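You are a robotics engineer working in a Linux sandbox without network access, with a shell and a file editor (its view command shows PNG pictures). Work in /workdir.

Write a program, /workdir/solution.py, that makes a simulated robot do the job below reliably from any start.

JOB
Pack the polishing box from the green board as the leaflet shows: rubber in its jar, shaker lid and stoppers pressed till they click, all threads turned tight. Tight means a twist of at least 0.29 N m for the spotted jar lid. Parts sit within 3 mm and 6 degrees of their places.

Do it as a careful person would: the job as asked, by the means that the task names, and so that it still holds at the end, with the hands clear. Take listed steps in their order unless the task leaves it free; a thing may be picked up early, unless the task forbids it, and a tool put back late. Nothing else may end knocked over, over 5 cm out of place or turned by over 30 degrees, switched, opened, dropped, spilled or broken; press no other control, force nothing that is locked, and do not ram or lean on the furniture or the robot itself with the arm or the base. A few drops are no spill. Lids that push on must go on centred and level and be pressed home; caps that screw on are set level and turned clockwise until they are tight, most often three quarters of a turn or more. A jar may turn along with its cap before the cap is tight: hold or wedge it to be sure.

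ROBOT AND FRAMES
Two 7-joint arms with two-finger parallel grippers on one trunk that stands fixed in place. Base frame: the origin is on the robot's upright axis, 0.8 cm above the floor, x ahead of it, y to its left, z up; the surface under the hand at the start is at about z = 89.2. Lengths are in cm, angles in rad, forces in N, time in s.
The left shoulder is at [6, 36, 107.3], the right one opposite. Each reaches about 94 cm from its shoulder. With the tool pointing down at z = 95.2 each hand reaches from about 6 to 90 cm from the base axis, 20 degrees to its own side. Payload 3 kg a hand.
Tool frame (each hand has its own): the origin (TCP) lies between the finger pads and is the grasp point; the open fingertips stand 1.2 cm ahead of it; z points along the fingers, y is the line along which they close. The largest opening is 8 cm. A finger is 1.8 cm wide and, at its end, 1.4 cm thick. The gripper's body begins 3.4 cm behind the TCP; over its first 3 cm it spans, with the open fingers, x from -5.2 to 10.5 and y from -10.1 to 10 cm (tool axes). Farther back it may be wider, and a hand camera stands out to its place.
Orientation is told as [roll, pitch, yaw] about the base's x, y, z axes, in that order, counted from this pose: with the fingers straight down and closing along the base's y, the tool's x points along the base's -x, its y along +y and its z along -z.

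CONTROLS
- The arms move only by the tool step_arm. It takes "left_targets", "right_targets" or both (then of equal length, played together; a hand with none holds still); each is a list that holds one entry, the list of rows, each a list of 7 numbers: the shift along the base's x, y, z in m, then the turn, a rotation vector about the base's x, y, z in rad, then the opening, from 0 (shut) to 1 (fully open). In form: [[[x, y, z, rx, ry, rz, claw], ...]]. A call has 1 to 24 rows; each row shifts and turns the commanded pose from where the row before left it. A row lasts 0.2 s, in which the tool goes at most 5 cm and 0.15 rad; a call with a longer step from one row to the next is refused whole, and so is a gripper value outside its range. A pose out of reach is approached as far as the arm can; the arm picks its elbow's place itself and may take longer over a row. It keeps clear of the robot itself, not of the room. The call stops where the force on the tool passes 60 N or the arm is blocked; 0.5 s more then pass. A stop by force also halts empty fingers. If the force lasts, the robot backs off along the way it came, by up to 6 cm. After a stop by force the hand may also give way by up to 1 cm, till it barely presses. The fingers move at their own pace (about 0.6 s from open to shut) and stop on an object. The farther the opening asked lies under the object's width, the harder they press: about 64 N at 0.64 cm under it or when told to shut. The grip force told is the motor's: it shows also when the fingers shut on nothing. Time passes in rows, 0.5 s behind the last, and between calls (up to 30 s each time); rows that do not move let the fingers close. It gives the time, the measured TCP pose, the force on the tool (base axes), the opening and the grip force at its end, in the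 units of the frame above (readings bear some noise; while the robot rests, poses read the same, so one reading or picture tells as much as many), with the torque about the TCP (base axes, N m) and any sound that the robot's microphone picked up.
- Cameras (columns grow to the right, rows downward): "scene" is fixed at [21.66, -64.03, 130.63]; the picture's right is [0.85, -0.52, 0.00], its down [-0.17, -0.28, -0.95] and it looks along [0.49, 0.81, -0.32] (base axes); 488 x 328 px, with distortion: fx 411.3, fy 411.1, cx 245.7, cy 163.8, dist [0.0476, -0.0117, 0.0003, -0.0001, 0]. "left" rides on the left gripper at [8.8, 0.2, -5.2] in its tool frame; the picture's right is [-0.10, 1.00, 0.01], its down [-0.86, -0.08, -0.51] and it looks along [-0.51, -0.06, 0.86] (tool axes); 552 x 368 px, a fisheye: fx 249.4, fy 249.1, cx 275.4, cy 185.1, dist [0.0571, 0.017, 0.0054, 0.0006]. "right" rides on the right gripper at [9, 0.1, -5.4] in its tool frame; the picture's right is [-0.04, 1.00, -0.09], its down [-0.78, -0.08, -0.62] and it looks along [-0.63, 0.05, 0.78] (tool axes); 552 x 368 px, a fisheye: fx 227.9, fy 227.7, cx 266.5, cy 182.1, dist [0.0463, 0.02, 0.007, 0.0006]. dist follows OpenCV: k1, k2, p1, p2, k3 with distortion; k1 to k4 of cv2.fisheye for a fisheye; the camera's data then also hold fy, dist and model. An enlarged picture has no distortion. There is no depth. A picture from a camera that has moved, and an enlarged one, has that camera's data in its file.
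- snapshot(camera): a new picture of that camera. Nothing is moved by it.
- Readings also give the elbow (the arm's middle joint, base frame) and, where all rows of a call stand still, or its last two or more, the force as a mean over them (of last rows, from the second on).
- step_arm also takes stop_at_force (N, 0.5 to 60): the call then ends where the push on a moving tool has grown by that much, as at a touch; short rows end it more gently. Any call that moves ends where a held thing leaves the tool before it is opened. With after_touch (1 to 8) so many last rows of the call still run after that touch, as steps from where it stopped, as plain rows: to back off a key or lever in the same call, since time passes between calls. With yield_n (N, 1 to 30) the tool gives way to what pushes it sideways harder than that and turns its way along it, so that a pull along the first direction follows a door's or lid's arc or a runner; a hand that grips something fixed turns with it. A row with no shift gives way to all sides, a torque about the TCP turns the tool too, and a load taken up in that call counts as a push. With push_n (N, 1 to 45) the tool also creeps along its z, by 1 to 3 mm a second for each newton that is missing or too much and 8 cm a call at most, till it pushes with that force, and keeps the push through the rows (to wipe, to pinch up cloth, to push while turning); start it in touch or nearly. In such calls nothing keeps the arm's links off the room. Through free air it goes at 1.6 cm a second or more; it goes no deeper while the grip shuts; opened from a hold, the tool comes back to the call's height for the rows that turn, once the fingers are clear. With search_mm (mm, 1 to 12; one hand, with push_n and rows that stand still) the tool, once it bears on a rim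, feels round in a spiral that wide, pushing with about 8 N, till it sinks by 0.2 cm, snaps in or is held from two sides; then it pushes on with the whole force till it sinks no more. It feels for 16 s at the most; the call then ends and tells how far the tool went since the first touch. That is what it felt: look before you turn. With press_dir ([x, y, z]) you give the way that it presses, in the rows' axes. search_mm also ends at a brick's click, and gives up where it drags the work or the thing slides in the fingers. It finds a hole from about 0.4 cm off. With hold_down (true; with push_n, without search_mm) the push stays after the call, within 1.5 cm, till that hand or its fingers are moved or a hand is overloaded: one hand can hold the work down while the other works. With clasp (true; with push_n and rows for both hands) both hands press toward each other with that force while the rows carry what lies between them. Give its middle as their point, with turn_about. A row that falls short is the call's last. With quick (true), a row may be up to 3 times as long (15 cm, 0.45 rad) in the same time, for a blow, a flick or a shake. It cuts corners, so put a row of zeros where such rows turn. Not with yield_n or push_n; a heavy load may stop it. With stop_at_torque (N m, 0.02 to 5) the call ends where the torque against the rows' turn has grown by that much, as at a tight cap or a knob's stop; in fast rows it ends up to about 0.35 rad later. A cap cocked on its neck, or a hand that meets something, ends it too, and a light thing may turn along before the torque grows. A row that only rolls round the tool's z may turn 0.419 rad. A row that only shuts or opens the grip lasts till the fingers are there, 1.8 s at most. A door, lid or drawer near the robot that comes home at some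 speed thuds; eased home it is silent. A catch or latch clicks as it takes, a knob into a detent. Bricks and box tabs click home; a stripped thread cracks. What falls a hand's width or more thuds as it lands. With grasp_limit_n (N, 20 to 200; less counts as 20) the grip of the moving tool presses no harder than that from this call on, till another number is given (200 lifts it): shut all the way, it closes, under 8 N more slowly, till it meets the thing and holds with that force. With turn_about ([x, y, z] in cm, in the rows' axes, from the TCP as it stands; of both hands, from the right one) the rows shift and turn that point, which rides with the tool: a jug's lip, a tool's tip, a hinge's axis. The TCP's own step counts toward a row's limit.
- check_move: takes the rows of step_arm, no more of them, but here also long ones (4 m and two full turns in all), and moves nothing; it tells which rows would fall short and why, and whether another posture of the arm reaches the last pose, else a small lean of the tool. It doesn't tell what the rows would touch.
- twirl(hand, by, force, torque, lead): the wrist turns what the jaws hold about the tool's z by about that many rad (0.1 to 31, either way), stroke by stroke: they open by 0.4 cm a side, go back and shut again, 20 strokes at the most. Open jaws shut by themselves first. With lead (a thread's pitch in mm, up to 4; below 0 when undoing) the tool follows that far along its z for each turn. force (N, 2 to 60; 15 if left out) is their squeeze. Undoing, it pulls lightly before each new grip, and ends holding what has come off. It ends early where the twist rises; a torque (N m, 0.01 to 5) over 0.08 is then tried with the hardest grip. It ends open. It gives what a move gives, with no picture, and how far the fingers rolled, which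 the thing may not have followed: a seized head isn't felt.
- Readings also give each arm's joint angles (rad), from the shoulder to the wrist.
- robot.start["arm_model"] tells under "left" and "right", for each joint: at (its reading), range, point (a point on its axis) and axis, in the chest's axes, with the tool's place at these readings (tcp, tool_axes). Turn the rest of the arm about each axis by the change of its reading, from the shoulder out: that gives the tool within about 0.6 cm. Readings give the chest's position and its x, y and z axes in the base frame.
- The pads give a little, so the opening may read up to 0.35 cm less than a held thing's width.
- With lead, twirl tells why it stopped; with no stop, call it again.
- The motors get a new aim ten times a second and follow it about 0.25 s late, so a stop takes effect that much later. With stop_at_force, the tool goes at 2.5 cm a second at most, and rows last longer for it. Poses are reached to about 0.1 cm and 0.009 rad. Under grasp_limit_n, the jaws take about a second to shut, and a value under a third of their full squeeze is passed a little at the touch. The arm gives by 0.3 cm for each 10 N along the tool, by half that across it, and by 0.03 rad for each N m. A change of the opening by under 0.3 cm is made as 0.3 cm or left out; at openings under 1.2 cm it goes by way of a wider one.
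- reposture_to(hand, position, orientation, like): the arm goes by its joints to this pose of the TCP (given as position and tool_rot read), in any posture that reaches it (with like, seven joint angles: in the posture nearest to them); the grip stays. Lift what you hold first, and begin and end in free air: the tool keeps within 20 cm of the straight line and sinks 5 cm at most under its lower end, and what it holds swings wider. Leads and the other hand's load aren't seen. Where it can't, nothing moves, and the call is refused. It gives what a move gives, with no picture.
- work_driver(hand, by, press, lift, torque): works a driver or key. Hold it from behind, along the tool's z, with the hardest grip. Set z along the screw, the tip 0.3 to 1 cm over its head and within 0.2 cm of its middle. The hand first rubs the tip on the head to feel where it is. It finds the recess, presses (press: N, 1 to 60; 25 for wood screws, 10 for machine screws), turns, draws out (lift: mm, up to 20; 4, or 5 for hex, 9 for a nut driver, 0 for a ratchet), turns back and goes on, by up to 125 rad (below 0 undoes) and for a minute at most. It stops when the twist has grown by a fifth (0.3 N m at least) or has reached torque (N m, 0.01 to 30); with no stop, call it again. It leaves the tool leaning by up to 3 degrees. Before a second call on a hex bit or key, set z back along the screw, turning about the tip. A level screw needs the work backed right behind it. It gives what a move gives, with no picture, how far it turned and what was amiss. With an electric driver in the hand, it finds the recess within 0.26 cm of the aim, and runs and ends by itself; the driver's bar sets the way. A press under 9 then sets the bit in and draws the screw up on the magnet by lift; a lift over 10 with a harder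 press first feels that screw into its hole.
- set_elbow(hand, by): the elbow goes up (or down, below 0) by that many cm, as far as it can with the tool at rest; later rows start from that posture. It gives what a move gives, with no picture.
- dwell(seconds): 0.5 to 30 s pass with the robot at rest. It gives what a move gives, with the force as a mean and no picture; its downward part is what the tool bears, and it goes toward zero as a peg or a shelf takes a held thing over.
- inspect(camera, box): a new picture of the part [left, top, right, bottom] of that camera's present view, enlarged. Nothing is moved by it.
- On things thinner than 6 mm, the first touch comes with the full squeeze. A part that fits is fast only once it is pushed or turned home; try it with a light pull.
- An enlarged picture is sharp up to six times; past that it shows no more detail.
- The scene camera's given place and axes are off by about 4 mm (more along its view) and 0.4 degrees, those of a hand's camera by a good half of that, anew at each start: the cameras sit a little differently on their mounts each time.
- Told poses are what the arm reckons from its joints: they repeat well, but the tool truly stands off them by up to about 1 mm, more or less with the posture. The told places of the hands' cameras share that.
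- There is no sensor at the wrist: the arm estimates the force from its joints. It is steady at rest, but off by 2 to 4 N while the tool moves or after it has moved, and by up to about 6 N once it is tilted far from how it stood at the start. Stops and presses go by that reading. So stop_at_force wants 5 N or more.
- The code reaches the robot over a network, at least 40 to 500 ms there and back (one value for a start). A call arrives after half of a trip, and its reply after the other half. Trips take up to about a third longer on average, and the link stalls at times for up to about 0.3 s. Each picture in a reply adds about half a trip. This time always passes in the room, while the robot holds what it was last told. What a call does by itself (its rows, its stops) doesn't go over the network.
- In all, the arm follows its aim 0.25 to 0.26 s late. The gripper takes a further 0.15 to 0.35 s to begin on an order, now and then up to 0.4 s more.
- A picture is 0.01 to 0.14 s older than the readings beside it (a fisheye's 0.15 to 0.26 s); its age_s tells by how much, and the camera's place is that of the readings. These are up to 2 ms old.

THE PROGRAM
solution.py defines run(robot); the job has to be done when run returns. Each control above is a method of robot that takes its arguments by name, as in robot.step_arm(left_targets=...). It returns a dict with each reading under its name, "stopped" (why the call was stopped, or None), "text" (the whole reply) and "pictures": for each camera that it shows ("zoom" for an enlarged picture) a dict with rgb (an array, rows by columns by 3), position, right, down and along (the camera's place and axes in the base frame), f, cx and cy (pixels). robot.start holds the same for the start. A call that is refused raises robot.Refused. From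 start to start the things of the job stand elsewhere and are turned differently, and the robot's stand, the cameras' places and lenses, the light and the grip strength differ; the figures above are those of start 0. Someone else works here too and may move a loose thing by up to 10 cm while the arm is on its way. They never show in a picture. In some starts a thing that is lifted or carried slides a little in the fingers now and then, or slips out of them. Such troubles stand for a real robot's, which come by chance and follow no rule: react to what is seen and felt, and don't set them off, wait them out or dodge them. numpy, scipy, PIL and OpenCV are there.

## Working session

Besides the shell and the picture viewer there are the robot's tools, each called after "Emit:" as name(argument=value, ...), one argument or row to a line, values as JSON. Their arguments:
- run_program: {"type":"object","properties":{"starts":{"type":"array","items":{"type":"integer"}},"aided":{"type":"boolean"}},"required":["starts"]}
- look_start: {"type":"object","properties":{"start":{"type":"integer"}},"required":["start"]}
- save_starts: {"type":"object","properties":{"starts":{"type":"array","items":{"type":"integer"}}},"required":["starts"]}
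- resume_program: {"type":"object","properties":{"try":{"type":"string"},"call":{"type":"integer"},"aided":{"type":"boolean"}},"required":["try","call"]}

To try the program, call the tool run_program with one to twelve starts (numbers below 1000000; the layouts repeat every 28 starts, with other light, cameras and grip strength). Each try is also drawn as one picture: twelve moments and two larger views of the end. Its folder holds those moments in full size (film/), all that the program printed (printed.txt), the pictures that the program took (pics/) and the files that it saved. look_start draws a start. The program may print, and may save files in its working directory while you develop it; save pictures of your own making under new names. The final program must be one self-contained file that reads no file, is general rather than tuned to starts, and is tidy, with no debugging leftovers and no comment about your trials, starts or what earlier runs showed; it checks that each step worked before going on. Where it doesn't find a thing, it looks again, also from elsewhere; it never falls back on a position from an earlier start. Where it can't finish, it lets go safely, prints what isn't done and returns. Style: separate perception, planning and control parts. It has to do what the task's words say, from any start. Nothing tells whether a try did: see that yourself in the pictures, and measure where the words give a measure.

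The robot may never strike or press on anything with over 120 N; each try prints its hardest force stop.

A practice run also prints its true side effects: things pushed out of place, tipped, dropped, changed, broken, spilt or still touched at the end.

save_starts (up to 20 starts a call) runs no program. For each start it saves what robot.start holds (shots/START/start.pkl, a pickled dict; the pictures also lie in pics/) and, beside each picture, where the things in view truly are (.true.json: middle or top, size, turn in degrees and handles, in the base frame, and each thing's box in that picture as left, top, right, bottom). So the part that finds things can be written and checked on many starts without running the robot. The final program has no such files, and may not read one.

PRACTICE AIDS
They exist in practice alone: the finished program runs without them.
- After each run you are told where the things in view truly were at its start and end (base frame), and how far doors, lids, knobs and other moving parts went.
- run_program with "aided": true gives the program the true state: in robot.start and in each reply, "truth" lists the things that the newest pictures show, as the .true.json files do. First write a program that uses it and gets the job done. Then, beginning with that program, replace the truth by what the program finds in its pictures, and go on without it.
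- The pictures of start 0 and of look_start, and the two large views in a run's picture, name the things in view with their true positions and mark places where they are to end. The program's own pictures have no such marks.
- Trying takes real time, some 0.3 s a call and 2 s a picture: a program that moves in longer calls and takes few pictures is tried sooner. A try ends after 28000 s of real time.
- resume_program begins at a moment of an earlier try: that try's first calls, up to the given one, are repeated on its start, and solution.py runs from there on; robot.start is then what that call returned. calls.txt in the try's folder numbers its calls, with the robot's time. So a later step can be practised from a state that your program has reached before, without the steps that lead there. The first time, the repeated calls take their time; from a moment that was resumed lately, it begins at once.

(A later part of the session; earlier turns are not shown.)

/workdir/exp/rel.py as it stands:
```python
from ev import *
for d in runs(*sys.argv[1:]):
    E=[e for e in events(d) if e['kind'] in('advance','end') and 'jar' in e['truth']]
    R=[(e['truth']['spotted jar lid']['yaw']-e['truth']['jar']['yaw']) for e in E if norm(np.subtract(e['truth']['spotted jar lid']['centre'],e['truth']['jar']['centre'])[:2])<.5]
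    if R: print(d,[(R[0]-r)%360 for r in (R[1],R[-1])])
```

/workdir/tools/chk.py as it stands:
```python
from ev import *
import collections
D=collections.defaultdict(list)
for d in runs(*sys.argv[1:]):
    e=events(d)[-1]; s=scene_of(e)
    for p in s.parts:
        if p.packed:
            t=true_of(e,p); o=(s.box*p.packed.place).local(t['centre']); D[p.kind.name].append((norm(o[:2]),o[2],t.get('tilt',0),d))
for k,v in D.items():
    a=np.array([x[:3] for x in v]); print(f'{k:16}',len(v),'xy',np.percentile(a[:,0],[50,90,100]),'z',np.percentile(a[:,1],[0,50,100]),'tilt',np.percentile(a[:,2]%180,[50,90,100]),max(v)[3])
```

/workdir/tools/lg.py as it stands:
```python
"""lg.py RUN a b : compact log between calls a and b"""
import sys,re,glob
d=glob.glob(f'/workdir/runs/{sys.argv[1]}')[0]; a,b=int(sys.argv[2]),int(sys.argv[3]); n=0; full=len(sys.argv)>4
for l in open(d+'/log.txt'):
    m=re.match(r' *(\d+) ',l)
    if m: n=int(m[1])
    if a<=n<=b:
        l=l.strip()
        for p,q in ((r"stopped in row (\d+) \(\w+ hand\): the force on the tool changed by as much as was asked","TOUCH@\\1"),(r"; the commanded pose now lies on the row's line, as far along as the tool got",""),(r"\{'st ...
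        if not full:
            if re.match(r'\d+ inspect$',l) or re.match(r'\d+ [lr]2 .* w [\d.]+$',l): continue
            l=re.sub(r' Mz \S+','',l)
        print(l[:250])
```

Emit:
run_program(
  starts=[167,168,169,170,171,172,173,174],
  aided=true,
)

```text
start 167: the program ran to its end; ended at 899 s after 477 calls; force stops 0; side effects: none; picture: runs/046_start167/film.png
truly, at the start (base frame, cm): stone polish bottle middle [78.8, -3.7, 96.0], turned -73.0 degrees; stone spirit bottle middle [76.6, -12.3, 96.0], turned 111.0 degrees; stone oil bottle middle [71.6, -0.5, 96.0], turned -72.0 degrees; small rubber jar middle [76.8, 49.5, 93.3], turned 138.0 degrees; small polishing rubber middle [68.7, 34.2, 93.8], turned -4.0 degrees; pumice shaker middle [84.3, 33.5, 93.3], turned -46.0 degrees; short polish brush middle [64.7, 40.3, 97.3], turned 170.0 degrees; shellac stick middle [64.9, -4.5, 91.7], turned 142.0 degrees; small cork block middle [68.4, -13.3, 93.3], turned 24.0 degrees; cork stopper middle [54.6, -9.6, 92.2], turned -137.0 degrees; cork stopper middle [59.6, -15.8, 90.9], turned 179.0 degrees; cork stopper middle [63.9, -10.7, 92.2], turned -125.0 degrees; spotted jar lid middle [92.8, 40.8, 90.6], turned 6.0 degrees; shaker lid middle [78.7, 41.7, 91.6], turned 46.0 degrees; fitted polishing box middle [71.2, 14.9, 93.6], turned -101.0 degrees; baize work board middle [71.4, 14.8, 91.8], turned -101.0 degrees
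truly, at the end (base frame, cm): stone polish bottle middle [76.9, 21.7, 97.2], turned -143.0 degrees; stone spirit bottle middle [75.6, 14.5, 97.2], turned 131.0 degrees; stone oil bottle middle [74.4, 8.0, 97.2], turned -73.0 degrees; small rubber jar middle [68.9, 22.7, 96.7], turned 104.0 degrees; small polishing rubber middle [68.8, 22.9, 96.4], turned 31.0 degrees; pumice shaker middle [67.2, 16.0, 95.9], turned 33.0 degrees; short polish brush middle [74.1, 4.0, 98.5], turned 39.0 degrees; shellac stick middle [69.7, 4.8, 95.7], turned -11.0 degrees; small cork block middle [65.6, 8.6, 95.7], turned 80.0 degrees; cork stopper middle [75.6, 14.5, 102.2], turned -77.0 degrees; cork stopper middle [74.4, 8.0, 102.2], turned 175.0 degrees; cork stopper middle [76.9, 21.7, 102.2], turned -106.0 degrees; spotted jar lid middle [68.9, 22.7, 99.7], turned -164.0 degrees; shaker lid middle [67.2, 16.0, 97.9], turned -24.0 degrees
The box is packed.

start 168: the program ran to its end; ended at 1131 s after 659 calls; force stops 0; side effects: none; picture: runs/046_start168/film.png
truly, at the start (base frame, cm): stone polish bottle middle [74.8, -4.9, 95.3], turned 53.0 degrees; stone spirit bottle middle [70.4, -23.2, 91.2], turned 165.0 degrees; stone oil bottle middle [67.9, -2.6, 95.3], turned -139.0 degrees; small rubber jar middle [68.9, 51.0, 92.6], turned -79.0 degrees; small polishing rubber middle [77.0, 48.2, 92.0], turned -172.0 degrees; pumice shaker middle [69.9, 34.2, 92.6], turned -74.0 degrees; short polish brush middle [65.4, 44.1, 96.6], turned 174.0 degrees; shellac stick middle [58.8, -3.2, 91.1], turned 131.0 degrees; small cork block middle [50.5, -15.6, 90.5], turned 11.0 degrees; cork stopper middle [57.9, -8.5, 91.5], turned -40.0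 degrees; cork stopper middle [51.1, 2.3, 90.3], turned 140.0 degrees; cork stopper middle [45.4, -5.3, 90.3], turned 162.0 degrees; spotted jar lid middle [74.4, 40.7, 91.1], turned 110.0 degrees; shaker lid middle [90.7, 38.5, 89.8], turned 155.0 degrees; fitted polishing box middle [68.5, 14.6, 92.9], turned -104.0 degrees; baize work board middle [68.7, 14.6, 91.1], turned -104.0 degrees
truly, at the end (base frame, cm): stone polish bottle middle [74.6, 21.0, 96.5], turned -31.0 degrees; stone spirit bottle middle [72.7, 13.9, 96.5], turned 148.0 degrees; stone oil bottle middle [71.0, 7.5, 96.5], turned -124.0 degrees; small rubber jar middle [66.4, 22.6, 96.0], turned 109.0 degrees; small polishing rubber middle [66.4, 22.7, 95.8], turned 29.0 degrees; pumice shaker middle [64.3, 16.0, 95.2], turned -40.0 degrees; short polish brush middle [70.3, 3.6, 97.8], turned 69.0 degrees; shellac stick middle [66.0, 4.7, 95.0], turned -14.0 degrees; small cork block middle [62.1, 8.8, 95.0], turned -105.0 degrees; cork stopper middle [74.6, 21.0, 101.5], turned -55.0 degrees; cork stopper middle [72.7, 13.9, 101.5], turned 25.0 degrees; cork stopper middle [71.0, 7.5, 101.5], turned -142.0 degrees; spotted jar lid middle [66.4, 22.6, 99.1], turned -12.0 degrees; shaker lid middle [64.3, 16.0, 97.4], turned -180.0 degrees
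The box is packed.

start 169: the program ran to its end; ended at 1330 s after 723 calls; force stops 0; side effects: none; picture: runs/046_start169/film.png
truly, at the start (base frame, cm): stone polish bottle middle [54.2, -23.7, 95.1], turned -66.0 degrees; stone spirit bottle middle [62.1, -23.9, 95.1], turned -31.0 degrees; stone oil bottle middle [59.6, -19.3, 95.1], turned -46.0 degrees; small rubber jar middle [76.5, 12.2, 93.6], turned -164.0 degrees; small polishing rubber middle [72.3, 33.1, 91.8], turned -25.0 degrees; pumice shaker middle [66.9, 16.4, 92.4], turned 35.0 degrees; short polish brush middle [65.6, 26.1, 96.5], turned -139.0 degrees; shellac stick middle [51.5, -14.6, 90.9], turned 103.0 degrees; small cork block middle [42.9, -3.8, 90.3], turned 96.0 degrees; cork stopper middle [42.0, -21.6, 91.3], turned 85.0 degrees; cork stopper middle [44.2, -29.4, 90.1], turned 109.0 degrees; cork stopper middle [57.1, -34.2, 90.1], turned 175.0 degrees; spotted jar lid middle [80.9, 24.8, 90.5], turned -180.0 degrees; shaker lid middle [88.5, 16.8, 89.6], turned 16.0 degrees; fitted polishing box middle [63.4, -0.8, 92.7], turned -114.0 degrees; baize work board middle [63.6, -0.8, 90.9], turned -114.0 degrees
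truly, at the end (base frame, cm): stone polish bottle middle [70.6, 4.6, 96.3], turned -90.0 degrees; stone spirit bottle middle [67.6, -2.1, 96.3], turned 15.0 degrees; stone oil bottle middle [64.9, -8.2, 96.3], turned -62.0 degrees; small rubber jar middle [62.8, 7.4, 95.8], turned 130.0 degrees; small polishing rubber middle [63.0, 7.4, 95.6], turned -58.0 degrees; pumice shaker middle [59.6, 1.2, 95.0], turned -179.0 degrees; short polish brush middle [63.6, -12.1, 97.7], turned 91.0 degrees; shellac stick middle [59.6, -10.4, 94.8], turned 157.0 degrees; small cork block middle [56.5, -5.6, 94.8], turned -114.0 degrees; cork stopper middle [70.6, 4.6, 101.4], turned 121.0 degrees; cork stopper middle [64.9, -8.2, 101.4], turned 70.0 degrees; cork stopper middle [67.6, -2.1, 101.4], turned 134.0 degrees; spotted jar lid middle [62.8, 7.4, 98.9], turned -25.0 degrees; shaker lid middle [59.6, 1.2, 97.1], turned -118.0 degrees
The box is packed.

start 170: the program ran to its end; ended at 901 s after 529 calls; force stops 0; side effects: none; picture: runs/046_start170/film.png
truly, at the start (base frame, cm): stone polish bottle middle [69.3, -22.0, 95.5], turned 177.0 degrees; stone spirit bottle middle [65.9, -29.1, 95.5], turned -49.0 degrees; stone oil bottle middle [61.7, -18.7, 95.5], turned -52.0 degrees; small rubber jar middle [67.9, 34.5, 92.8], turned -18.0 degrees; small polishing rubber middle [63.6, 23.0, 93.4], turned 85.0 degrees; pumice shaker middle [68.4, 15.3, 92.8], turned 127.0 degrees; short polish brush middle [59.1, 29.3, 96.8], turned -38.0 degrees; shellac stick middle [55.9, -17.2, 91.3], turned 128.0 degrees; small cork block middle [49.7, -29.3, 92.4], turned -121.0 degrees; cork stopper middle [55.4, -25.6, 91.7], turned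 69.0 degrees; cork stopper middle [45.8, -14.1, 90.5], turned -105.0 degrees; cork stopper middle [48.5, -5.0, 90.5], turned -42.0 degrees; spotted jar lid middle [72.0, 24.1, 91.3], turned -118.0 degrees; shaker lid middle [82.7, 26.5, 90.6], turned -98.0 degrees; fitted polishing box middle [63.6, -0.1, 93.1], turned -100.0 degrees; baize work board middle [63.8, -0.1, 91.3], turned -100.0 degrees
truly, at the end (base frame, cm): stone polish bottle middle [69.3, 6.7, 96.7], turned 97.0 degrees; stone spirit bottle middle [68.0, -0.4, 96.7], turned -19.0 degrees; stone oil bottle middle [66.8, -7.0, 96.7], turned -42.0 degrees; small rubber jar middle [61.2, 7.5, 96.2], turned -95.0 degrees; small polishing rubber middle [61.1, 7.6, 96.0], turned 46.0 degrees; pumice shaker middle [59.5, 0.9, 95.4], turned 137.0 degrees; short polish brush middle [66.4, -11.2, 98.1], turned 11.0 degrees; shellac stick middle [62.2, -10.3, 95.2], turned 170.0 degrees; small cork block middle [58.1, -6.4, 95.2], turned -100.0 degrees; cork stopper middle [69.3, 6.7, 101.8], turned -21.0 degrees; cork stopper middle [66.8, -7.0, 101.8], turned 131.0 degrees; cork stopper middle [68.0, -0.4, 101.8], turned -152.0 degrees; spotted jar lid middle [61.2, 7.5, 99.3], turned -80.0 degrees; shaker lid middle [59.5, 0.9, 97.5], turned 178.0 degrees
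The box is packed.

start 171: the program ran to its end; ended at 1059 s after 574 calls; force stops 0; side effects: none; picture: runs/046_start171/film.png
truly, at the start (base frame, cm): stone polish bottle middle [66.4, -21.8, 96.8], turned -93.0 degrees; stone spirit bottle middle [65.7, -41.5, 92.7], turned -19.0 degrees; stone oil bottle middle [41.3, -17.6, 92.4], turned 70.0 degrees; small rubber jar middle [72.6, 16.2, 95.3], turned 136.0 degrees; small polishing rubber middle [76.8, 29.3, 93.5], turned 159.0 degrees; pumice shaker middle [63.2, 14.2, 94.1], turned -28.0 degrees; short polish brush middle [66.8, 23.9, 98.2], turned -63.0 degrees; shellac stick middle [59.6, -21.5, 92.6], turned 12.0 degrees; small cork block middle [60.6, -26.5, 94.1], turned 172.0 degrees; cork stopper middle [52.5, -22.9, 93.4], turned 143.0 degrees; cork stopper middle [53.7, -19.1, 93.4], turned -114.0 degrees; cork stopper middle [52.2, -28.4, 93.0], turned 47.0 degrees; spotted jar lid middle [88.7, 21.2, 92.1], turned 44.0 degrees; shaker lid middle [69.2, 31.1, 91.3], turned 178.0 degrees; fitted polishing box middle [67.8, -3.1, 94.4], turned -107.0 degrees; baize work board middle [68.0, -3.1, 92.6], turned -107.0 degrees
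truly, at the end (base frame, cm): stone polish bottle middle [74.3, 3.2, 98.0], turned -178.0 degrees; stone spirit bottle middle [72.2, -3.8, 98.0], turned -147.0 degrees; stone oil bottle middle [70.1, -10.3, 98.0], turned -31.0 degrees; small rubber jar middle [66.1, 5.0, 97.5], turned 79.0 degrees; small polishing rubber middle [65.9, 5.0, 97.3], turned 58.0 degrees; pumice shaker middle [63.9, -1.5, 96.7], turned -138.0 degrees; short polish brush middle [69.3, -14.0, 99.3], turned -2.0 degrees; shellac stick middle [65.2, -13.0, 96.5], turned -17.0 degrees; small cork block middle [61.5, -8.7, 96.5], turned -107.0 degrees; cork stopper middle [74.3, 3.2, 103.0], turned -114.0 degrees; cork stopper middle [72.2, -3.8, 103.0], turned -101.0 degrees; cork stopper middle [70.1, -10.3, 103.0], turned 60.0 degrees; spotted jar lid middle [66.1, 5.0, 100.6], turned 144.0 degrees; shaker lid middle [63.9, -1.5, 98.7], turned 81.0 degrees
The box is packed.

start 172: the program ran to its end; ended at 1537 s after 771 calls; force stops 0; side effects: none; picture: runs/046_start172/film.png
truly, at the start (base frame, cm): stone polish bottle middle [81.9, -32.6, 95.6], turned 116.0 degrees; stone spirit bottle middle [97.4, -42.1, 91.5], turned 61.0 degrees; stone oil bottle middle [76.1, -29.0, 95.6], turned -77.0 degrees; small rubber jar middle [65.4, 24.7, 92.9], turned 169.0 degrees; small polishing rubber middle [79.5, 27.3, 91.2], turned -10.0 degrees; pumice shaker middle [62.2, 5.0, 92.9], turned -126.0 degrees; short polish brush middle [56.0, 15.8, 96.9], turned 59.0 degrees; shellac stick middle [70.9, -27.0, 91.3], turned 100.0 degrees; small cork block middle [76.7, -40.1, 92.4], turned -90.0 degrees; cork stopper middle [58.2, -27.2, 90.6], turned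 24.0 degrees; cork stopper middle [66.6, -44.9, 90.6], turned -65.0 degrees; cork stopper middle [61.7, -31.7, 90.6], turned -37.0 degrees; spotted jar lid middle [67.4, 13.9, 91.4], turned 148.0 degrees; shaker lid middle [77.2, 16.1, 91.2], turned -60.0 degrees; checked polishing rubber middle [70.9, 30.3, 91.7]; polish dish middle [64.7, 40.6, 91.2], turned -68.0 degrees
truly, at the end (base frame, cm): stone polish bottle middle [74.3, -1.1, 96.8], turned 107.0 degrees; stone spirit bottle middle [75.7, -8.3, 96.8], turned 77.0 degrees; stone oil bottle middle [76.9, -15.0, 96.8], turned -66.0 degrees; small rubber jar middle [66.4, -3.2, 96.3], turned 10.0 degrees; small polishing rubber middle [66.4, -3.2, 96.0], turned 41.0 degrees; pumice shaker middle [67.2, -10.2, 95.5], turned 129.0 degrees; short polish brush middle [78.0, -18.7, 98.1], turned 41.0 degrees; shellac stick middle [73.7, -19.6, 95.3], turned 12.0 degrees; small cork block middle [68.5, -17.5, 95.3], turned -79.0 degrees; cork stopper middle [75.7, -8.3, 101.8], turned 93.0 degrees; cork stopper middle [74.3, -1.1, 101.8], turned 174.0 degrees; cork stopper middle [76.9, -15.0, 101.8], turned 178.0 degrees; spotted jar lid middle [66.4, -3.2, 99.3], turned 119.0 degrees; shaker lid middle [67.2, -10.2, 97.5], turned -149.0 degrees; lid middle [75.5, 51.7, 103.6], turned -65.0 degrees; polish dish middle [64.7, 40.6, 91.2], turned -68.0 degrees
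The box is packed.

start 173: the program ran to its end; ended at 1001 s after 564 calls; force stops 0; side effects: none; picture: runs/046_start173/film.png
truly, at the start (base frame, cm): stone polish bottle middle [63.6, -30.0, 95.7], turned -67.0 degrees; stone spirit bottle middle [62.3, -36.2, 95.7], turned 169.0 degrees; stone oil bottle middle [56.6, -30.1, 95.7], turned 167.0 degrees; small rubber jar middle [59.6, 18.5, 94.2], turned 153.0 degrees; small polishing rubber middle [65.4, 10.4, 93.6], turned 124.0 degrees; pumice shaker middle [50.9, 10.2, 93.0], turned -78.0 degrees; short polish brush middle [53.8, 17.2, 97.1], turned -72.0 degrees; shellac stick middle [49.6, -26.2, 91.5], turned 137.0 degrees; small cork block middle [53.2, -37.8, 93.0], turned 167.0 degrees; cork stopper middle [45.7, -23.0, 92.3], turned 178.0 degrees; cork stopper middle [40.3, -33.6, 91.9], turned 130.0 degrees; cork stopper middle [40.4, -23.0, 90.7], turned 163.0 degrees; spotted jar lid middle [78.2, 16.1, 90.9], turned -168.0 degrees; shaker lid middle [72.1, 10.1, 91.4], turned -148.0 degrees; fitted polishing box middle [57.4, -9.5, 93.3], turned -101.0 degrees; baize work board middle [57.6, -9.6, 91.5], turned -101.0 degrees
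truly, at the end (base frame, cm): stone polish bottle middle [63.4, -2.4, 96.9], turned -39.0 degrees; stone spirit bottle middle [62.0, -9.6, 96.9], turned -171.0 degrees; stone oil bottle middle [60.6, -16.1, 96.9], turned -175.0 degrees; small rubber jar middle [55.2, -1.2, 96.4], turned 102.0 degrees; small polishing rubber middle [55.0, -1.2, 96.2], turned 87.0 degrees; pumice shaker middle [53.5, -7.9, 95.6], turned -100.0 degrees; short polish brush middle [60.1, -20.1, 98.2], turned -101.0 degrees; shellac stick middle [55.8, -19.2, 95.4], turned 168.0 degrees; small cork block middle [51.8, -15.3, 95.4], turned -101.0 degrees; cork stopper middle [62.0, -9.6, 101.9], turned 151.0 degrees; cork stopper middle [63.4, -2.4, 101.9], turned 168.0 degrees; cork stopper middle [60.6, -16.1, 101.9], turned -179.0 degrees; spotted jar lid middle [55.2, -1.2, 99.5], turned 87.0 degrees; shaker lid middle [53.5, -7.9, 97.6], turned -149.0 degrees; polish dish middle [63.6, 40.5, 91.2], turned -35.0 degrees
The box is packed.

start 174: the program ran to its end; ended at 1189 s after 592 calls; force stops 0; side effects: none; picture: runs/046_start174/film.png
truly, at the start (base frame, cm): stone polish bottle middle [81.8, -8.7, 96.5], turned 169.0 degrees; stone spirit bottle middle [75.7, -16.7, 96.5], turned -85.0 degrees; stone oil bottle middle [75.1, -10.2, 96.5], turned -111.0 degrees; small rubber jar middle [88.5, 23.1, 95.0], turned -93.0 degrees; small polishing rubber middle [76.2, 25.3, 94.3], turned -169.0 degrees; pumice shaker middle [70.5, 30.8, 93.8], turned -128.0 degrees; short polish brush middle [71.6, 36.0, 97.9], turned 3.0 degrees; shellac stick middle [66.7, -7.4, 92.2], turned 143.0 degrees; small cork block middle [70.6, -18.9, 93.8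], turned 150.0 degrees; cork stopper middle [56.0, -13.7, 91.5], turned 111.0 degrees; cork stopper middle [59.2, 4.1, 91.5], turned -172.0 degrees; cork stopper middle [60.5, -18.9, 91.5], turned -121.0 degrees; spotted jar lid middle [83.1, 34.3, 92.3], turned -145.0 degrees; shaker lid middle [83.7, 46.9, 90.9], turned -127.0 degrees; fitted polishing box middle [75.1, 9.3, 94.1], turned -102.0 degrees; baize work board middle [75.3, 9.2, 92.3], turned -102.0 degrees
truly, at the end (base frame, cm): stone polish bottle middle [81.0, 16.0, 97.7], turned 107.0 degrees; stone spirit bottle middle [79.5, 8.8, 97.7], turned -167.0 degrees; stone oil bottle middle [78.2, 2.3, 97.7], turned 17.0 degrees; small rubber jar middle [72.9, 17.2, 97.2], turned -62.0 degrees; small polishing rubber middle [73.0, 17.2, 96.9], turned 28.0 degrees; pumice shaker middle [71.1, 10.3, 96.4], turned -130.0 degrees; short polish brush middle [77.8, -1.7, 99.0], turned -107.0 degrees; shellac stick middle [73.4, -0.8, 96.2], turned -12.0 degrees; small cork block middle [69.4, 3.2, 96.2], turned -101.0 degrees; cork stopper middle [78.2, 2.3, 102.7], turned -91.0 degrees; cork stopper middle [81.0, 16.0, 102.7], turned 176.0 degrees; cork stopper middle [79.5, 8.8, 102.7], turned -43.0 degrees; spotted jar lid middle [72.9, 17.2, 100.2], turned 167.0 degrees; shaker lid middle [71.1, 10.3, 98.4], turned -138.0 degrees
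The box is packed.
```

```bash
cd /workdir && ./py tools/sm.py 046; ./py tools/chk.py 046; ./py exp/rel.py 046; grep -h "PRINT" runs/046*/log.txt | sort | uniq -c; for r in 045 046; do echo $r; grep -h "< aim\|< lower" runs/${r}*/log.txt | grep stopper | cut -c1-140 | awk '{print}' | tail -32; done
```

```text
== 046_start167
. | . | 95 lid l[23,22] g63 0.61 | . | . | 224 stick r[0,0,45,-45] rest | . | . | . | . | . | . | . | . | 445 brush l[8,7] !The box is packed. | END 477 898.7 cpu 106.68327041
== 046_start168
 doubt polish bottle;. | . | 102 lid l[0,0] g47 0.21 0.3 0.67 | . | . | 337 stick r[-34,52]ss F0.81 | 370 block r[-22,68,0,0] rest | . | . | . | 458 spirit r[-30,60,8,8] rest | . | . | . | 571 stopper r[45,-23,-23,68] rest | . | 630 brush l[7,8] !The box is packed. | END 659 1130.7 cpu 144.8528310
== 046_start169
 doubt polish bottle;. | . | 106 lid l[11,23]s g40 0.84 | . | . | 251 polish r[7,8] rest | 285 oil r[7,8] rest | 318 stick r[15,15,45,-45] rest !shellac stick was missed. | 342 stick l[31,30,45,-45] rest | 375 stick r[45,-45]s | 400 block r[-23,68,0,0] rest !cork block is not where it was. | 418 block r[-23,68,0,0] rest | 453 block l[0,0]? | . | . | . | . | 579 stopper r[45,-23,30,-60] rest | . | 635 stopper r[45,-23,-23,68] rest | . | 688 brush l[8,8] !The box is packed. | END 723 1330.3 cpu 200.2652083
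== 046_start170
. | . | 92 lid l[0,0] g30 0.12 0.59 | . | 246 lid l[-15,-15]s | 276 stick r[23,23,45,-45] rest | . | . | . | . | . | . | . | . | 500 brush l[-7,-8] !The box is packed. | END 529 900.6 cpu 112.64877485
== 046_start171
. | . | 92 lid l[22,38] g57 0.61 | . | 202 lid l[7,8]s | 233 stick l[0,0,45,-45] rest | 263 stick l[45,-45] !shellac stick is not where it was. | 286 stick l[45,-45]s | . | . | 353 spirit r[0,0,45,-45] rest | . | 400 oil l[7,8,45,-45] rest | . | . | . | . | 543 brush r[-30,-30] !The box is packed. | END 574 1059.1 cpu 152.9827864
== 046_start172
 doubt stopper;. | 90 rubber l[0,0] rest | 114 rubber l[17,15,45,-45] rest | . | 167 lid l[7,8] g34 0.16 0.71 | . | . | 366 stick r[8,8,45,-45] rest | 394 stick l[45,-45]s | . | . | . | 483 spirit r[31,30,45,-45] rest | 509 spirit l[52,-37]s | 543 stopper r[45,-23,-23,68] rest | . | 598 stopper l[45,-23,38,-52] rest | . | 659 stopper r[38,-30,23,-68] rest | . | 735 brush r[0,0] !The box is packed. | END 771 1536.9 cpu 212.6401281
== 046_start173
. | . | 97 lid l[6,-8]s g41 0.82 | . | . | 240 stick l[7,8,45,-45] rest | 271 oil r[0,0] rest | 311 stick l[8,8,45,-45] rest | . | . | . | . | . | . | . | . | 531 brush r[0,0] !The box is packed. | END 564 1000.8 cpu 128.9143654
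== 046_start174
. | 72 rubber l[0,0] !rubber is not where it was. | . | 108 lid l[0,0] g61 1.14 | . | . | 248 stick r[3,0,45,-45] rest !shellac stick was missed. | 272 oil r[0,0] rest | 297 stick l[0,0,45,-45] rest | . | 349 oil r[0,0] rest | 382 block l[23,23]? | . | . | . | . | . | . | 560 brush l[23,23] !The box is packed. | END 592 1188.5 cpu 148.1256928
spirit bottle    8 xy [0.07 0.18 0.19] z [-0.1  -0.03  0.05] tilt [0. 0. 0.] 046_start170
oil bottle       8 xy [0.09 0.13 0.17] z [-0.1  -0.03  0.05] tilt [0. 0. 0.] 046_start170
polish bottle    8 xy [0.08 0.11 0.14] z [-0.1  -0.03  0.05] tilt [0. 0. 0.] 046_start170
spotted jar lid  8 xy [0.12 0.16 0.16] z [-0.41 -0.34 -0.29] tilt [0. 0. 0.] 046_start174
cork block       8 xy [0.11 0.16 0.18] z [-0.1  -0.03  0.05] tilt [0. 0. 0.] 046_start170
shellac stick    8 xy [0.05 0.12 0.14] z [-0.1  -0.03  0.05] tilt [0. 0. 0.] 046_start169
shaker           8 xy [0.11 0.14 0.16] z [-0.1  -0.03  0.05] tilt [0. 0. 0.] 046_start173
jar              8 xy [0.12 0.16 0.16] z [-0.1  -0.03  0.05] tilt [0. 0. 0.] 046_start174
shaker lid       8 xy [0.11 0.14 0.16] z [-0.27 -0.17 -0.1 ] tilt [0. 0. 0.] 046_start173
brush            8 xy [0.1  0.16 0.25] z [-0.15 -0.06  0.04] tilt [0. 2. 2.] 046_start171
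rubber           8 xy [0.2  0.27 0.35] z [0.04 0.11 0.16] tilt [0. 0. 0.] 046_start171
stopper          24 xy [0.08 0.16 0.19] z [-0.3  -0.21 -0.11] tilt [0. 0. 0.] 046_start170
046_start167 [268.0, 268.0]
046_start168 [270.0, 270.0]
046_start169 [256.0, 256.0]
046_start170 [269.0, 269.0]
046_start171 [268.0, 268.0]
046_start172 [271.0, 271.0]
046_start173 [257.0, 257.0]
046_start174 [270.0, 270.0]
      1  PRINT Looking again: the cork block is not where it was.
      1  PRINT Looking again: the rubber is not where it was.
      1  PRINT Looking again: the shellac stick is not where it was.
      2  PRINT Looking again: the shellac stick was missed.
      8 PRINT The box is packed.
045
046
```

```bash
cd /workdir && cat exp/rel.py; for s in 169 174; do grep -B16 "PRINT Looking again: the shellac stick was missed" runs/046_start$s/log.txt | cut -c1-230; echo; done; grep -B16 "PRINT Looking again: the shellac stick was missed" runs/045_start146/log.txt | cut -c1-230
```

```text
from ev import *
for d in runs(*sys.argv[1:]):
    E=[e for e in events(d) if e['kind'] in('advance','end') and 'jar' in e['truth']]
    R=[(e['truth']['spotted jar lid']['yaw']-e['truth']['jar']['yaw']) for e in E if norm(np.subtract(e['truth']['spotted jar lid']['centre'],e['truth']['jar']['centre'])[:2])<.5]
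    if R: print(d,[(R[0]-r)%360 for r in (R[1],R[-1])])
  318 inspect
 < locate oil bottle: [45.33, 5.92, 93.92] tilt 0 err [-0.07, 0.02, -0.08] true tilt 0
> advance =========== ['shellac stick'] call 318 t 578 cpu 86
 319 587s l20 [38.0, 52.01, 122.42] [0.0, 0.0, 0.0] F [2.0, 0.0, 1.0] Mz 0.11 w 0.0  
 > run shellac stick: [51.35, -14.56, 90.85] tilt 90 err [-0.15, 0.04, -0.05] true tilt 90 right leans [15, 15, 45, -45] w 1.3 at [1.29, 0.0, 2.91] cost 7.2 to [50.13, -33.21, 89.66] rest
   321 592s r21 [51.34, -17.58, 105.94] [0.0, 0.26, 1.33] F [-2.0, 1.0, 1.0] Mz 0.03 w 2.74  
   322 inspect
   323 594s r9 [51.3, -17.58, 93.87] [0.0, 0.26, 1.33] F [-2.0, 2.0, 1.0] Mz 0.17 w 2.74  
   324 inspect
   325 597s r2 [51.42, -17.66, 93.89] [0.0, 0.26, 1.33] F [-1.0, 2.0, 1.0] Mz 0.2 w 2.74  
   326 598s r2 [51.47, -17.52, 93.89] [0.01, 0.26, 1.33] F [0.0, 2.0, 0.0] Mz 0.19 w 2.74  
   327 600s r10 [51.4, -17.54, 93.02] [0.01, 0.26, 1.33] F [-2.0, 1.0, 1.0] Mz 0.18 w 2.74 {'stop_at_force': 6.0} stopped in row 5 (right hand): the force on the tool changed by as much as was asked; the commanded pose now lies on
   328 601s r3 [51.45, -17.54, 95.05] [0.01, 0.26, 1.33] F [-1.0, 2.0, 0.0] Mz -0.03 w 2.74  
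   329 602s r6 [51.46, -17.56, 106.02] [0.01, 0.26, 1.33] F [-2.0, 2.0, 0.0] Mz 0.06 w 2.74  
   ! take the shellac stick was missed
  ! run the shellac stick was missed
 PRINT Looking again: the shellac stick was missed.

  248 493s l5 [71.07, 10.43, 100.6] [0.0, 0.0, -1.07] F [2.0, 0.0, 1.0] Mz -0.27 w 0.0  
 < press None shaker lid: [71.04, 10.4, 98.63] tilt 0 err [-0.06, 0.1, 0.23] true tilt 0
> advance =========== ['shellac stick'] call 248 t 493 cpu 68
 249 502s l24 [42.2, 46.59, 120.33] [0.0, 0.0, -0.13] F [0.0, 0.0, 1.0] Mz -0.23 w 0.0  
 250 504s l4 [37.85, 52.07, 122.19] [-0.01, 0.0, 0.01] F [1.0, -2.0, 1.0] Mz -0.19 w 0.0  
 > run shellac stick: [66.62, -7.45, 92.27] tilt 90 err [-0.08, -0.05, 0.07] true tilt 90 right leans [3, 0, 45, -45] w 1.3 at [-1.3, 0.0, 3.0] cost 7.2 to [56.04, 11.07, 91.08] rest
   252 510s r24 [67.08, -6.71, 107.32] [-0.05, 0.03, 1.4] F [0.0, -1.0, 0.0] Mz -0.06 w 3.81  
   253 512s r3 [68.31, -4.83, 107.33] [-0.05, 0.04, 1.45] F [0.0, 0.0, 0.0] Mz -0.09 w 3.81  
   254 inspect
   255 514s r8 [68.3, -4.77, 95.31] [-0.05, 0.04, 1.45] F [-1.0, 0.0, 0.0] Mz 0.06 w 3.81  
   256 inspect
   257 518s r10 [68.3, -4.8, 94.34] [-0.05, 0.04, 1.45] F [0.0, 1.0, 0.0] Mz -0.1 w 3.79 {'stop_at_force': 6.0} stopped in row 7 (right hand): the force on the tool changed by as much as was asked; the commanded pose now lies on t
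   258 520s r3 [68.28, -4.79, 96.41] [-0.05, 0.04, 1.45] F [-1.0, 1.0, 0.0] Mz -0.11 w 3.81  
   259 522s r6 [68.17, -4.77, 107.35] [-0.05, 0.04, 1.45] F [-1.0, 0.0, 1.0] Mz -0.09 w 3.81  
   ! take the shellac stick was missed
  ! run the shellac stick was missed
 PRINT Looking again: the shellac stick was missed.

  266 458s l4 [71.1, 10.43, 100.26] [0.01, 0.0, -1.25] F [-4.0, 1.0, 23.0] Mz 0.07 w 0.0 {'push_n': 25} 
  267 459s l4 [71.1, 10.4, 100.15] [0.02, -0.01, -1.25] F [-11.0, 4.0, 45.0] Mz 0.14 w 0.0 {'push_n': 45.0} heard: snap shaker lid@[71.2, 10.3, 98.4] y82.0 t1
  268 461s l5 [71.05, 10.47, 100.36] [0.0, 0.0, -1.25] F [-1.0, 0.0, -1.0] Mz 0.0 w 0.0  
 < press None shaker lid: [71.02, 10.48, 98.65] tilt 0 err [-0.08, 0.08, 0.25] true tilt 0
> advance =========== ['shellac stick'] call 268 t 461 cpu 82
 > run shellac stick: [66.65, -7.24, 92.28] tilt 90 err [-0.05, 0.16, 0.08] true tilt 90 left leans [2, 0, 45, -45] w 1.3 at [1.15, 0.0, 2.9] cost 7.7 to [56.03, 11.17, 91.1] rest
   270 468s l13 [67.69, -4.51, 107.24] [0.04, 0.0, -1.7] F [1.0, 0.0, 0.0] Mz 0.0 w 2.59  
   271 inspect
   272 470s l8 [67.69, -4.49, 95.34] [0.04, 0.0, -1.7] F [1.0, 0.0, 0.0] Mz -0.01 w 2.59  
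   273 inspect
   274 474s l2 [67.69, -4.63, 95.32] [0.03, 0.01, -1.69] F [1.0, 1.0, 1.0] Mz 0.05 w 2.59  
   275 476s l12 [67.73, -4.63, 94.33] [0.03, 0.01, -1.69] F [0.0, -1.0, 2.0] Mz 0.13 w 2.59 {'stop_at_force': 6.0} stopped in row 8 (left hand): the force on the tool changed by as much as was asked; the commanded pose now lies on
   276 478s l3 [67.69, -4.66, 96.34] [0.04, 0.01, -1.69] F [0.0, 0.0, -2.0] Mz -0.13 w 2.59  
   277 479s l6 [67.63, -4.65, 107.3] [0.03, 0.01, -1.69] F [0.0, -1.0, -2.0] Mz -0.11 w 2.59  
   ! take the shellac stick was missed
  ! run the shellac stick was missed
 PRINT Looking again: the shellac stick was missed.
```

```bash
cd /workdir && ./py tools/lg.py 046_start173 97 160 | cut -c1-215
```

```text
< shows_down True [0.92,0.31]
< confirm rubber: [54.98,-1.76,96.07] tilt 0 err [-0.02,-0.06,-0.13] tt 0
> advance =========== [rubber] call 97 t 188 cpu 43
> advance =========== [spotted jar lid] call 97 t 188 cpu 43
98 r24 [37.88,-52,122.21] [-0.01,0,0] F [0,1,1] w 4.68
99 r1 [37.92,-51.98,122.2] [0,0,0] F [1,1,0] w 4.68
> run spotted jar lid: [78.06,16.02,90.92] tilt 12 err [-0.14,-0.08,0.02] tt 13 left leans [6,-8] w 5.6 at [-0.05,0,0.75] cost 1.3 to [54.98,-1.76,99.82] SEAT
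101 l24 [76.67,17.66,106.79] [-0.07,0.07,-0.23] F [-2,1,0] w 7.47
102 l3 [78.34,16.26,106.84] [-0.07,0.07,-0.24] F [-2,0,1] w 7.47
104 l9 [78.35,16.22,94.62] [-0.07,0.07,-0.24] F [-1,0,0] w 7.47
107 l16 [78.25,16.13,91.74] [-0.09,0.07,-0.24] F [-1,0,0] w 7.47 sf
108 l3 [78.25,16.12,91.75] [-0.09,0.07,-0.24] F [-1,0,0] w 5.43 {grasp_limit_n: 45}
< take spotted jar lid: [78.14,16.03,90.96] tilt 13 err [-0.06,-0.07,0.06] tt 13
109 l6 [78.26,16.11,94.2] [-0.09,0.07,-0.24] F [-1,0,0] w 5.43   spotted jar lid@[78.2,16.1,93.4] y-168 t13
110 l24 [58.58,0.7,103.09] [-0.05,-0.12,-2.59] F [0,1,1] w 5.43   spotted jar lid@[58.5,0.7,102.2] y57 t3
111 l7 [55.36,-1.85,103.71] [-0.01,-0.13,-2.98] F [0,0,0] w 5.43   spotted jar lid@[55.3,-1.8,102.9] y35 t0
< regard spotted jar lid: [55.28,-1.86,102.92] tilt 0 err [-0.02,-0.06,0.02] tt 0 match 0.87
< sighted_place [0.01,0.06,0]
113 l5 [55.06,-1.66,102.24] [0,-0.13,-2.98] F [-1,-1,0] w 5.43   spotted jar lid@[55,-1.6,101.4] y35 t1
< regard spotted jar lid: [54.99,-1.67,101.45] tilt 0 err [-0.01,-0.07,0.05] tt 1 match 0.88
< sighted_place [0,0.05,0]
> lower [55.05,-1.71,100.61]
115 l18 [55.09,-1.68,101.28] [0,-0.12,-2.98] F [-1,-1,0] w 5.43 sf TOUCH@10 spotted jar lid@[55,-1.6,100.4] y35 t1
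116 l4 [55.17,-1.22,100.64] [0.01,-0.12,-2.97] F [-2,-2,9] w 5.43 {push_n: 12,search_mm: 3} went: [0.13,0.45,-0.02] jar@[55.2,-1.2,96.4] y154 t1 rubber@[55,-1.2,96.2] y141 t1 spotted jar lid@[55.1,-1.2,99.8] y36 t1 
< lower True left 0.03
118 l3 [55.13,-1.11,102.23] [0.01,-0.12,-2.98] F [-1,0,1] w 7.32
119 l3 [55.1,-1.14,106.49] [0.01,-0.12,-2.98] F [-1,1,1] w 7.32
< run spotted jar lid: [54.98,-1.76,99.82] tilt 0 err [-0.22,-0.46,0.02] tt 0
121 l24 [49.77,-3.31,118.85] [0.12,-0.21,-1.06] F [-1,0,0] w 0
< follow_box [57.42,-9.18,90.84] true [57.5,-9.2,93.3] board [57.42,-9.58,90.84] true [57.6,-9.6,91.5]
< shows_down True [1.19,0.44]
< confirm spotted jar lid: [55.14,-1.37,99.82] tilt 0 err [-0.06,-0.07,0.02] tt 0
> advance =========== [spotted jar lid] call 124 t 257 cpu 51
> screw spotted jar lid: [55.14,-1.37,99.82] tilt 0 err [-0.06,-0.07,0.02] tt 0
126 l24 [55.05,-1.32,103.7] [0,0,1.06] F [-1,0,1] w 7.35
129 l7 [55.17,-1.39,100.73] [0,-0.01,1.07] F [-1,0,1] w 7.35 sf
130 l3 [55.17,-1.4,100.73] [0,-0.01,1.07] F [-1,0,1] w 5.43 {grasp_limit_n: 200}  spotted jar lid@[55.3,-1.3,99.8] y36 t0
< take_lid grip 41.1
131 l5 [55.2,-1.46,100.68] [0,-0.01,0.57] F [-3,0,18] w 5.43 {push_n: 18}  jar@[55.3,-1.4,96.4] y151 t0 rubber@[55.2,-1.4,96.2] y137 t0
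132 l5 [55.21,-1.48,100.66] [0,-0.01,0.07] F [-1,3,16] w 5.43 {push_n: 18}
133 l5 [55.19,-1.47,100.63] [0.01,-0.01,-0.43] F [-2,3,20] w 5.43 {push_n: 18}
134 l5 [55.18,-1.43,100.6] [0.01,-0.01,-0.93] F [-1,2,19] w 5.43 {push_n: 18}  spotted jar lid@[55.3,-1.4,99.6] y-79 t1
135 l5 [55.18,-1.43,100.59] [0.01,0,-1.43] F [-2,2,17] w 5.43 {push_n: 18}  SW22 ez134 q[-0.2,0.4,0.9,1.9,-0.4,1,-0.5]
136 l5 [55.23,-1.42,100.55] [0.01,0.01,-1.93] F [-2,2,17] w 5.43 {push_n: 18}  SW26 ez133 q[-0.3,0.5,1,1.9,-0.5,1.1,-1]
137 l5 [55.17,-1.48,100.56] [0.01,0.02,-2.43] F [-3,2,17] w 5.43 {push_n: 18}  SW29 ez133 q[-0.3,0.5,1.1,1.9,-0.5,1.1,-1.4]
138 l5 [55.22,-1.51,100.52] [0,0.02,-2.93] F [0,2,20] w 5.43 {push_n: 18}  SW34 ez132 q[-0.4,0.6,1.2,1.9,-0.6,1.1,-1.9]
139 l5 [55.2,-1.52,100.48] [0,0.01,2.85] F [0,-2,16] w 5.43 {push_n: 18}  SW38 ez131 q[-0.4,0.6,1.2,1.9,-0.7,1.1,-2.3]
140 l5 [55.17,-1.53,100.48] [-0.01,0.01,2.35] F [0,0,18] w 5.43 {push_n: 18}  SW43 ez130 q[-0.4,0.7,1.3,1.8,-0.8,1.2,-2.8]
141 l2 [55.25,-1.46,100.5] [-0.01,0.01,2.35] F [0,0,10] w 5.43   SW43 ez130 q[-0.4,0.7,1.3,1.8,-0.8,1.2,-2.8]
142 l2 [55.19,-1.48,100.51] [-0.01,0.01,2.35] F [0,0,8] w 5.43   SW43 ez130 q[-0.4,0.7,1.3,1.8,-0.8,1.2,-2.8]
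143 l2 [55.19,-1.48,100.52] [-0.02,0.01,2.35] F [0,0,0] w 7.41   spotted jar lid@[55.2,-1.3,99.5] y109 t0 SW43 ez130 q[-0.4,0.7,1.3,1.8,-0.8,1.2,-2.8]
144 l4 [55.23,-1.4,102.66] [-0.01,0.01,2.35] F [0,1,0] w 7.41   SW42 ez130 q[-0.4,0.7,1.3,1.8,-0.7,1.2,-2.8]
145 l24 [47.28,23.04,112.56] [0.01,0.01,-2.13] F [-1,1,1] w 7.41   SW35 ez136 q[-1.8,0.7,2.3,2.3,-0.5,1.3,-1.4]
146 l24 [38.63,49.72,122.37] [0,0,-0.17] F [0,0,1] w 7.41   SW50 ez131 q[-2.4,1,2.5,2.2,-0.5,1.7,0]
147 l3 [37.89,51.97,122.33] [0,0,-0.01] F [0,1,0] w 7.41   SW54 ez130 q[-2.4,1,2.4,2.2,-0.6,1.7,0.2]
148 set_elbow [37.89,51.88,122.37] SW31 ez135 q[-2.8,0.8,2.6,2.3,-0.3,1.6,-0.1]
149 reposture_to [37.91,51.86,122.34] SW21 ez137 q[0.1,-0.7,-0.4,2.3,-0.2,1.5,-0.2]
151 l24 [55.11,-1.38,106.43] [0,0,1.07] F [-1,1,0] w 7.41
152 l3 [55.17,-1.45,102.4] [0,0,1.06] F [-2,0,1] w 7.41
154 l7 [55.13,-1.41,100.79] [0,0,1.06] F [-1,1,0] w 7.41 sf
155 l3 [55.13,-1.41,100.79] [0,0,1.06] F [-1,1,1] w 5.43 {grasp_limit_n: 200}
< take_lid grip 40.8
```

```bash
cd /workdir && ./py tools/lg.py 046_start173 155 200 full | cut -c1-235; for r in 036 037 038 039 040 041 043 045 046; do ./py exp/rel.py $r 2>/dev/null; done | awk '{print $1,$2,$3}' | sort -k2 | awk '{printf "%s %s; ", $1, $3}'
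```

```text
155 l3 [55.13,-1.41,100.79] [0,0,1.06] F [-1,1,1] Mz -0.11 w 5.43 {grasp_limit_n: 200}
< take_lid grip 40.8
156 l2 [55.15,-1.44,100.79] [-0.01,0,1.06] F [-2,2,13] Mz -0.14 w 5.43
157 l2 [55.16,-1.44,100.78] [-0.01,0,1.06] F [-3,3,20] Mz -0.14 w 5.43
158 l2 [55.12,-1.41,100.79] [-0.01,0,1.06] F [-2,0,22] Mz -0.08 w 5.43
159 l2 [55.21,-1.46,100.78] [0,0,1.06] F [-3,3,24] Mz -0.14 w 5.43
160 l2 [55.2,-1.44,100.77] [0,0,1.06] F [0,0,23] Mz -0.14 w 5.43
161 l2 [55.3,-1.53,100.81] [0.02,-0.01,1.06] F [-1,1,24] Mz -0.22 w 5.43   spotted jar lid@[55.4,-1.4,99.5] y109 t1
162 l2 [55.42,-1.57,100.83] [0.04,-0.01,1.06] F [0,0,24] Mz -0.18 w 5.43
163 l2 [55.55,-1.7,100.88] [0.07,-0.01,1.06] F [1,-2,22] Mz -0.15 w 5.43   jar@[55.4,-1.4,96.5] y106 t4 rubber@[55.3,-1.4,96.3] y91 t4 spotted jar lid@[55.6,-1.5,99.6] y109 t4
164 l2 [55.57,-1.75,100.88] [0.07,-0.02,1.06] F [0,1,24] Mz -0.12 w 5.43
165 l2 [55.63,-1.82,100.89] [0.09,-0.02,1.06] F [0,0,25] Mz -0.18 w 5.43
166 l2 [55.76,-1.95,100.92] [0.12,-0.02,1.06] F [-3,1,29] Mz -0.23 w 5.43   jar@[55.4,-1.5,96.6] y106 t7 rubber@[55.3,-1.5,96.4] y90 t7 spotted jar lid@[55.7,-1.7,99.7] y109 t7
167 l2 [55.74,-1.93,100.92] [0.12,-0.02,1.06] F [-1,0,27] Mz -0.26 w 5.43
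168 l2 [55.83,-1.98,100.94] [0.14,-0.02,1.06] F [2,-1,25] Mz -0.16 w 5.43
169 l2 [55.93,-2.11,100.96] [0.16,-0.03,1.06] F [-1,0,25] Mz -0.09 w 5.43   jar@[55.5,-1.6,96.7] y106 t9 spotted jar lid@[55.9,-1.9,99.7] y109 t9
170 l2 [56.01,-2.19,100.95] [0.18,-0.04,1.06] F [0,0,25] Mz -0.04 w 5.43   rubber@[55.4,-1.6,96.5] y90 t10
171 l2 [56.08,-2.25,100.96] [0.2,-0.04,1.06] F [-2,2,26] Mz -0.08 w 5.43
172 l2 [56.15,-2.32,100.95] [0.22,-0.04,1.06] F [-4,2,26] Mz -0.07 w 5.43   jar@[55.5,-1.6,96.8] y105 t12 spotted jar lid@[56,-2,99.8] y109 t12
173 l2 [56.15,-2.32,100.96] [0.22,-0.05,1.06] F [0,0,26] Mz -0.08 w 5.43
< wedge BOX -13 [-0.62,-1.16,-0.08] [0,0,26] [56.15,-2.32,100.96]
174 l2 [56.15,-2.32,100.96] [0.22,-0.04,1.02] F [0,-1,24] Mz 0.07 w 5.43
175 l2 [56.14,-2.31,100.95] [0.22,-0.03,0.98] F [1,-2,23] Mz 0.16 w 5.43
176 l2 [56.14,-2.31,100.95] [0.22,-0.02,0.95] F [0,-2,23] Mz 0.05 w 5.43
177 l2 [56.13,-2.32,100.95] [0.22,-0.01,0.91] F [0,0,23] Mz 0.13 w 5.43
178 l2 [56.12,-2.32,100.95] [0.22,-0.01,0.86] F [0,-2,23] Mz 0.16 w 5.43
179 l2 [56.11,-2.32,100.95] [0.22,0,0.83] F [0,-2,23] Mz 0.17 w 5.43
180 l2 [56.1,-2.33,100.94] [0.22,0.01,0.79] F [0,-2,24] Mz 0.23 w 5.43
181 l2 [56.08,-2.34,100.95] [0.22,0.02,0.75] F [0,-2,24] Mz 0.22 w 5.43
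182 l2 [56.08,-2.34,100.95] [0.22,0.02,0.72] F [1,-2,24] Mz 0.64 w 5.43
183 l2 [56.1,-2.31,100.95] [0.22,0.04,0.69] F [-3,-1,25] Mz 0.88 w 5.43
184 l2 [55.83,-2.09,100.91] [0.17,0.02,0.66] F [4,-5,24] Mz 0.08 w 5.43   jar@[55.5,-1.5,96.7] y101 t9 rubber@[55.3,-1.5,96.4] y86 t9 spotted jar lid@[55.8,-1.9,99.7] y86 t9
185 l2 [55.88,-2.12,100.91] [0.17,0.03,0.66] F [-1,0,21] Mz -0.02 w 5.43
186 l2 [55.48,-1.77,100.83] [0.1,0.02,0.66] F [-2,-1,21] Mz 0.01 w 5.43   jar@[55.3,-1.4,96.6] y101 t5 rubber@[55.2,-1.4,96.3] y86 t5 spotted jar lid@[55.5,-1.6,99.6] y86 t5
187 l2 [55.48,-1.77,100.83] [0.1,0.01,0.66] F [-1,-2,20] Mz 0.04 w 5.43
188 l2 [55.14,-1.45,100.71] [0.03,0.01,0.66] F [-1,0,16] Mz -0.05 w 5.43   jar@[55.2,-1.3,96.4] y102 t1 rubber@[55.1,-1.3,96.2] y86 t1 spotted jar lid@[55.2,-1.3,99.5] y86 t1
189 l2 [55.1,-1.46,100.72] [0.04,0,0.66] F [2,-1,10] Mz -0.01 w 5.43
190 l2 [55.1,-1.47,100.72] [0.04,0,0.66] F [2,-1,8] Mz -0.02 w 5.43
191 l2 [55.1,-1.47,100.72] [0.04,0,0.66] F [0,1,0] Mz -0.03 w 7.44
192 l4 [55.01,-1.35,102.76] [0.05,0.01,0.66] F [-1,1,0] Mz -0.06 w 7.44
< tighten 0.82 [0,0,-25] rel 345
BOX [0.11,0.22,0.11,0.13,0.15,0.19,0.22,0.23,0.64,0.86]
< screw None spotted jar lid: [55.14,-1.37,99.82] tilt 0 err [-0.06,-0.17,0.32] tt 0
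194 l23 [50,-2.98,118.92] [0.13,-0.22,-1.06] F [0,1,2] Mz -0.12 w 0
195 inspect
196 inspect
< follow_box [57.43,-9.14,90.84] true [57.5,-9.1,93.3] board [57.43,-9.56,90.84] true [57.6,-9.6,91.5]
> advance =========== [shaker] call 196 t 365 cpu 54
> run shaker: [50.69,10.16,93.03] tilt 0 err [-0.21,-0.04,0.03] tt 0 left leans [7,8] w 3.5 at [0.05,0,1.9] cost 1.4 to [53.37,-8,95.64] SEAT
198 l13 [50.65,10.1,106.52] [0,0.13,-1.23] F [0,0,1] Mz -0.04 w 6.48
199 inspect
200 l7 [50.72,10.1,97.59] [0,0.13,-1.23] F [-1,1,1] Mz 0.07 w 6.48
039_start121 0.0]; 046_start169 256.0]; 046_start173 257.0]; 040_start136 262.0]; 041_start144 262.0]; 043_start156 262.0]; 036_start106 263.0]; 037_start112 263.0]; 045_start166 264.0]; 041_start143 266.0]; 037_start96 267.0]; 037_start115 268.0]; 045_start144 268.0]; 046_start167 268.0]; 046_start171 268.0]; 036_start100 269.0]; 036_start101 269.0]; 036_start98 269.0]; 037_start85 269.0]; 038_start117 269.0]; 040_start128 269.0]; 040_start139 269.0]; 041_start145 269.0]; 041_start147 269.0]; 041_start148 269.0]; 045_start156 269.0]; 046_start170 269.0]; 041_start142 270.0]; 043_start163 270.0]; 038_start124 269.0]; 036_start102 270.0]; 036_start103 270.0]; 036_start88 270.0]; 036_start96 270.0]; 036_start97 270.0]; 036_start99 270.0]; 037_start108 270.0]; 037_start109 270.0]; 037_start110 270.0]; 037_start111 270.0]; 037_start113 270.0]; 037_start114 270.0]; 037_start98 270.0]; 038_start116 270.0]; 038_start118 270.0]; 038_start119 270.0]; 038_start122 270.0]; 038_start125 270.0]; 038_start126 270.0]; 038_start127 270.0]; 040_start129 270.0]; 040_start130 270.0]; 040_start132 270.0]; 040_start133 270.0]; 040_start134 270.0]; 041_start140 270.0]; 041_start141 270.0]; 041_start150 270.0]; 041_start151 270.0]; 043_start155 270.0]; 045_start146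 270.0]; 045_start163 270.0]; 045_start165 270.0]; 045_start167 270.0]; 046_start168 270.0]; 046_start174 270.0]; 036_start104 271.0]; 036_start105 271.0]; 037_start107 271.0]; 038_start120 271.0]; 038_start121 271.0]; 038_start123 271.0]; 040_start131 271.0]; 040_start135 271.0]; 040_start137 271.0]; 040_start138 271.0]; 041_start146 271.0]; 041_start149 271.0]; 043_start159 271.0]; 045_start164 271.0]; 046_start172 271.0]; 
```

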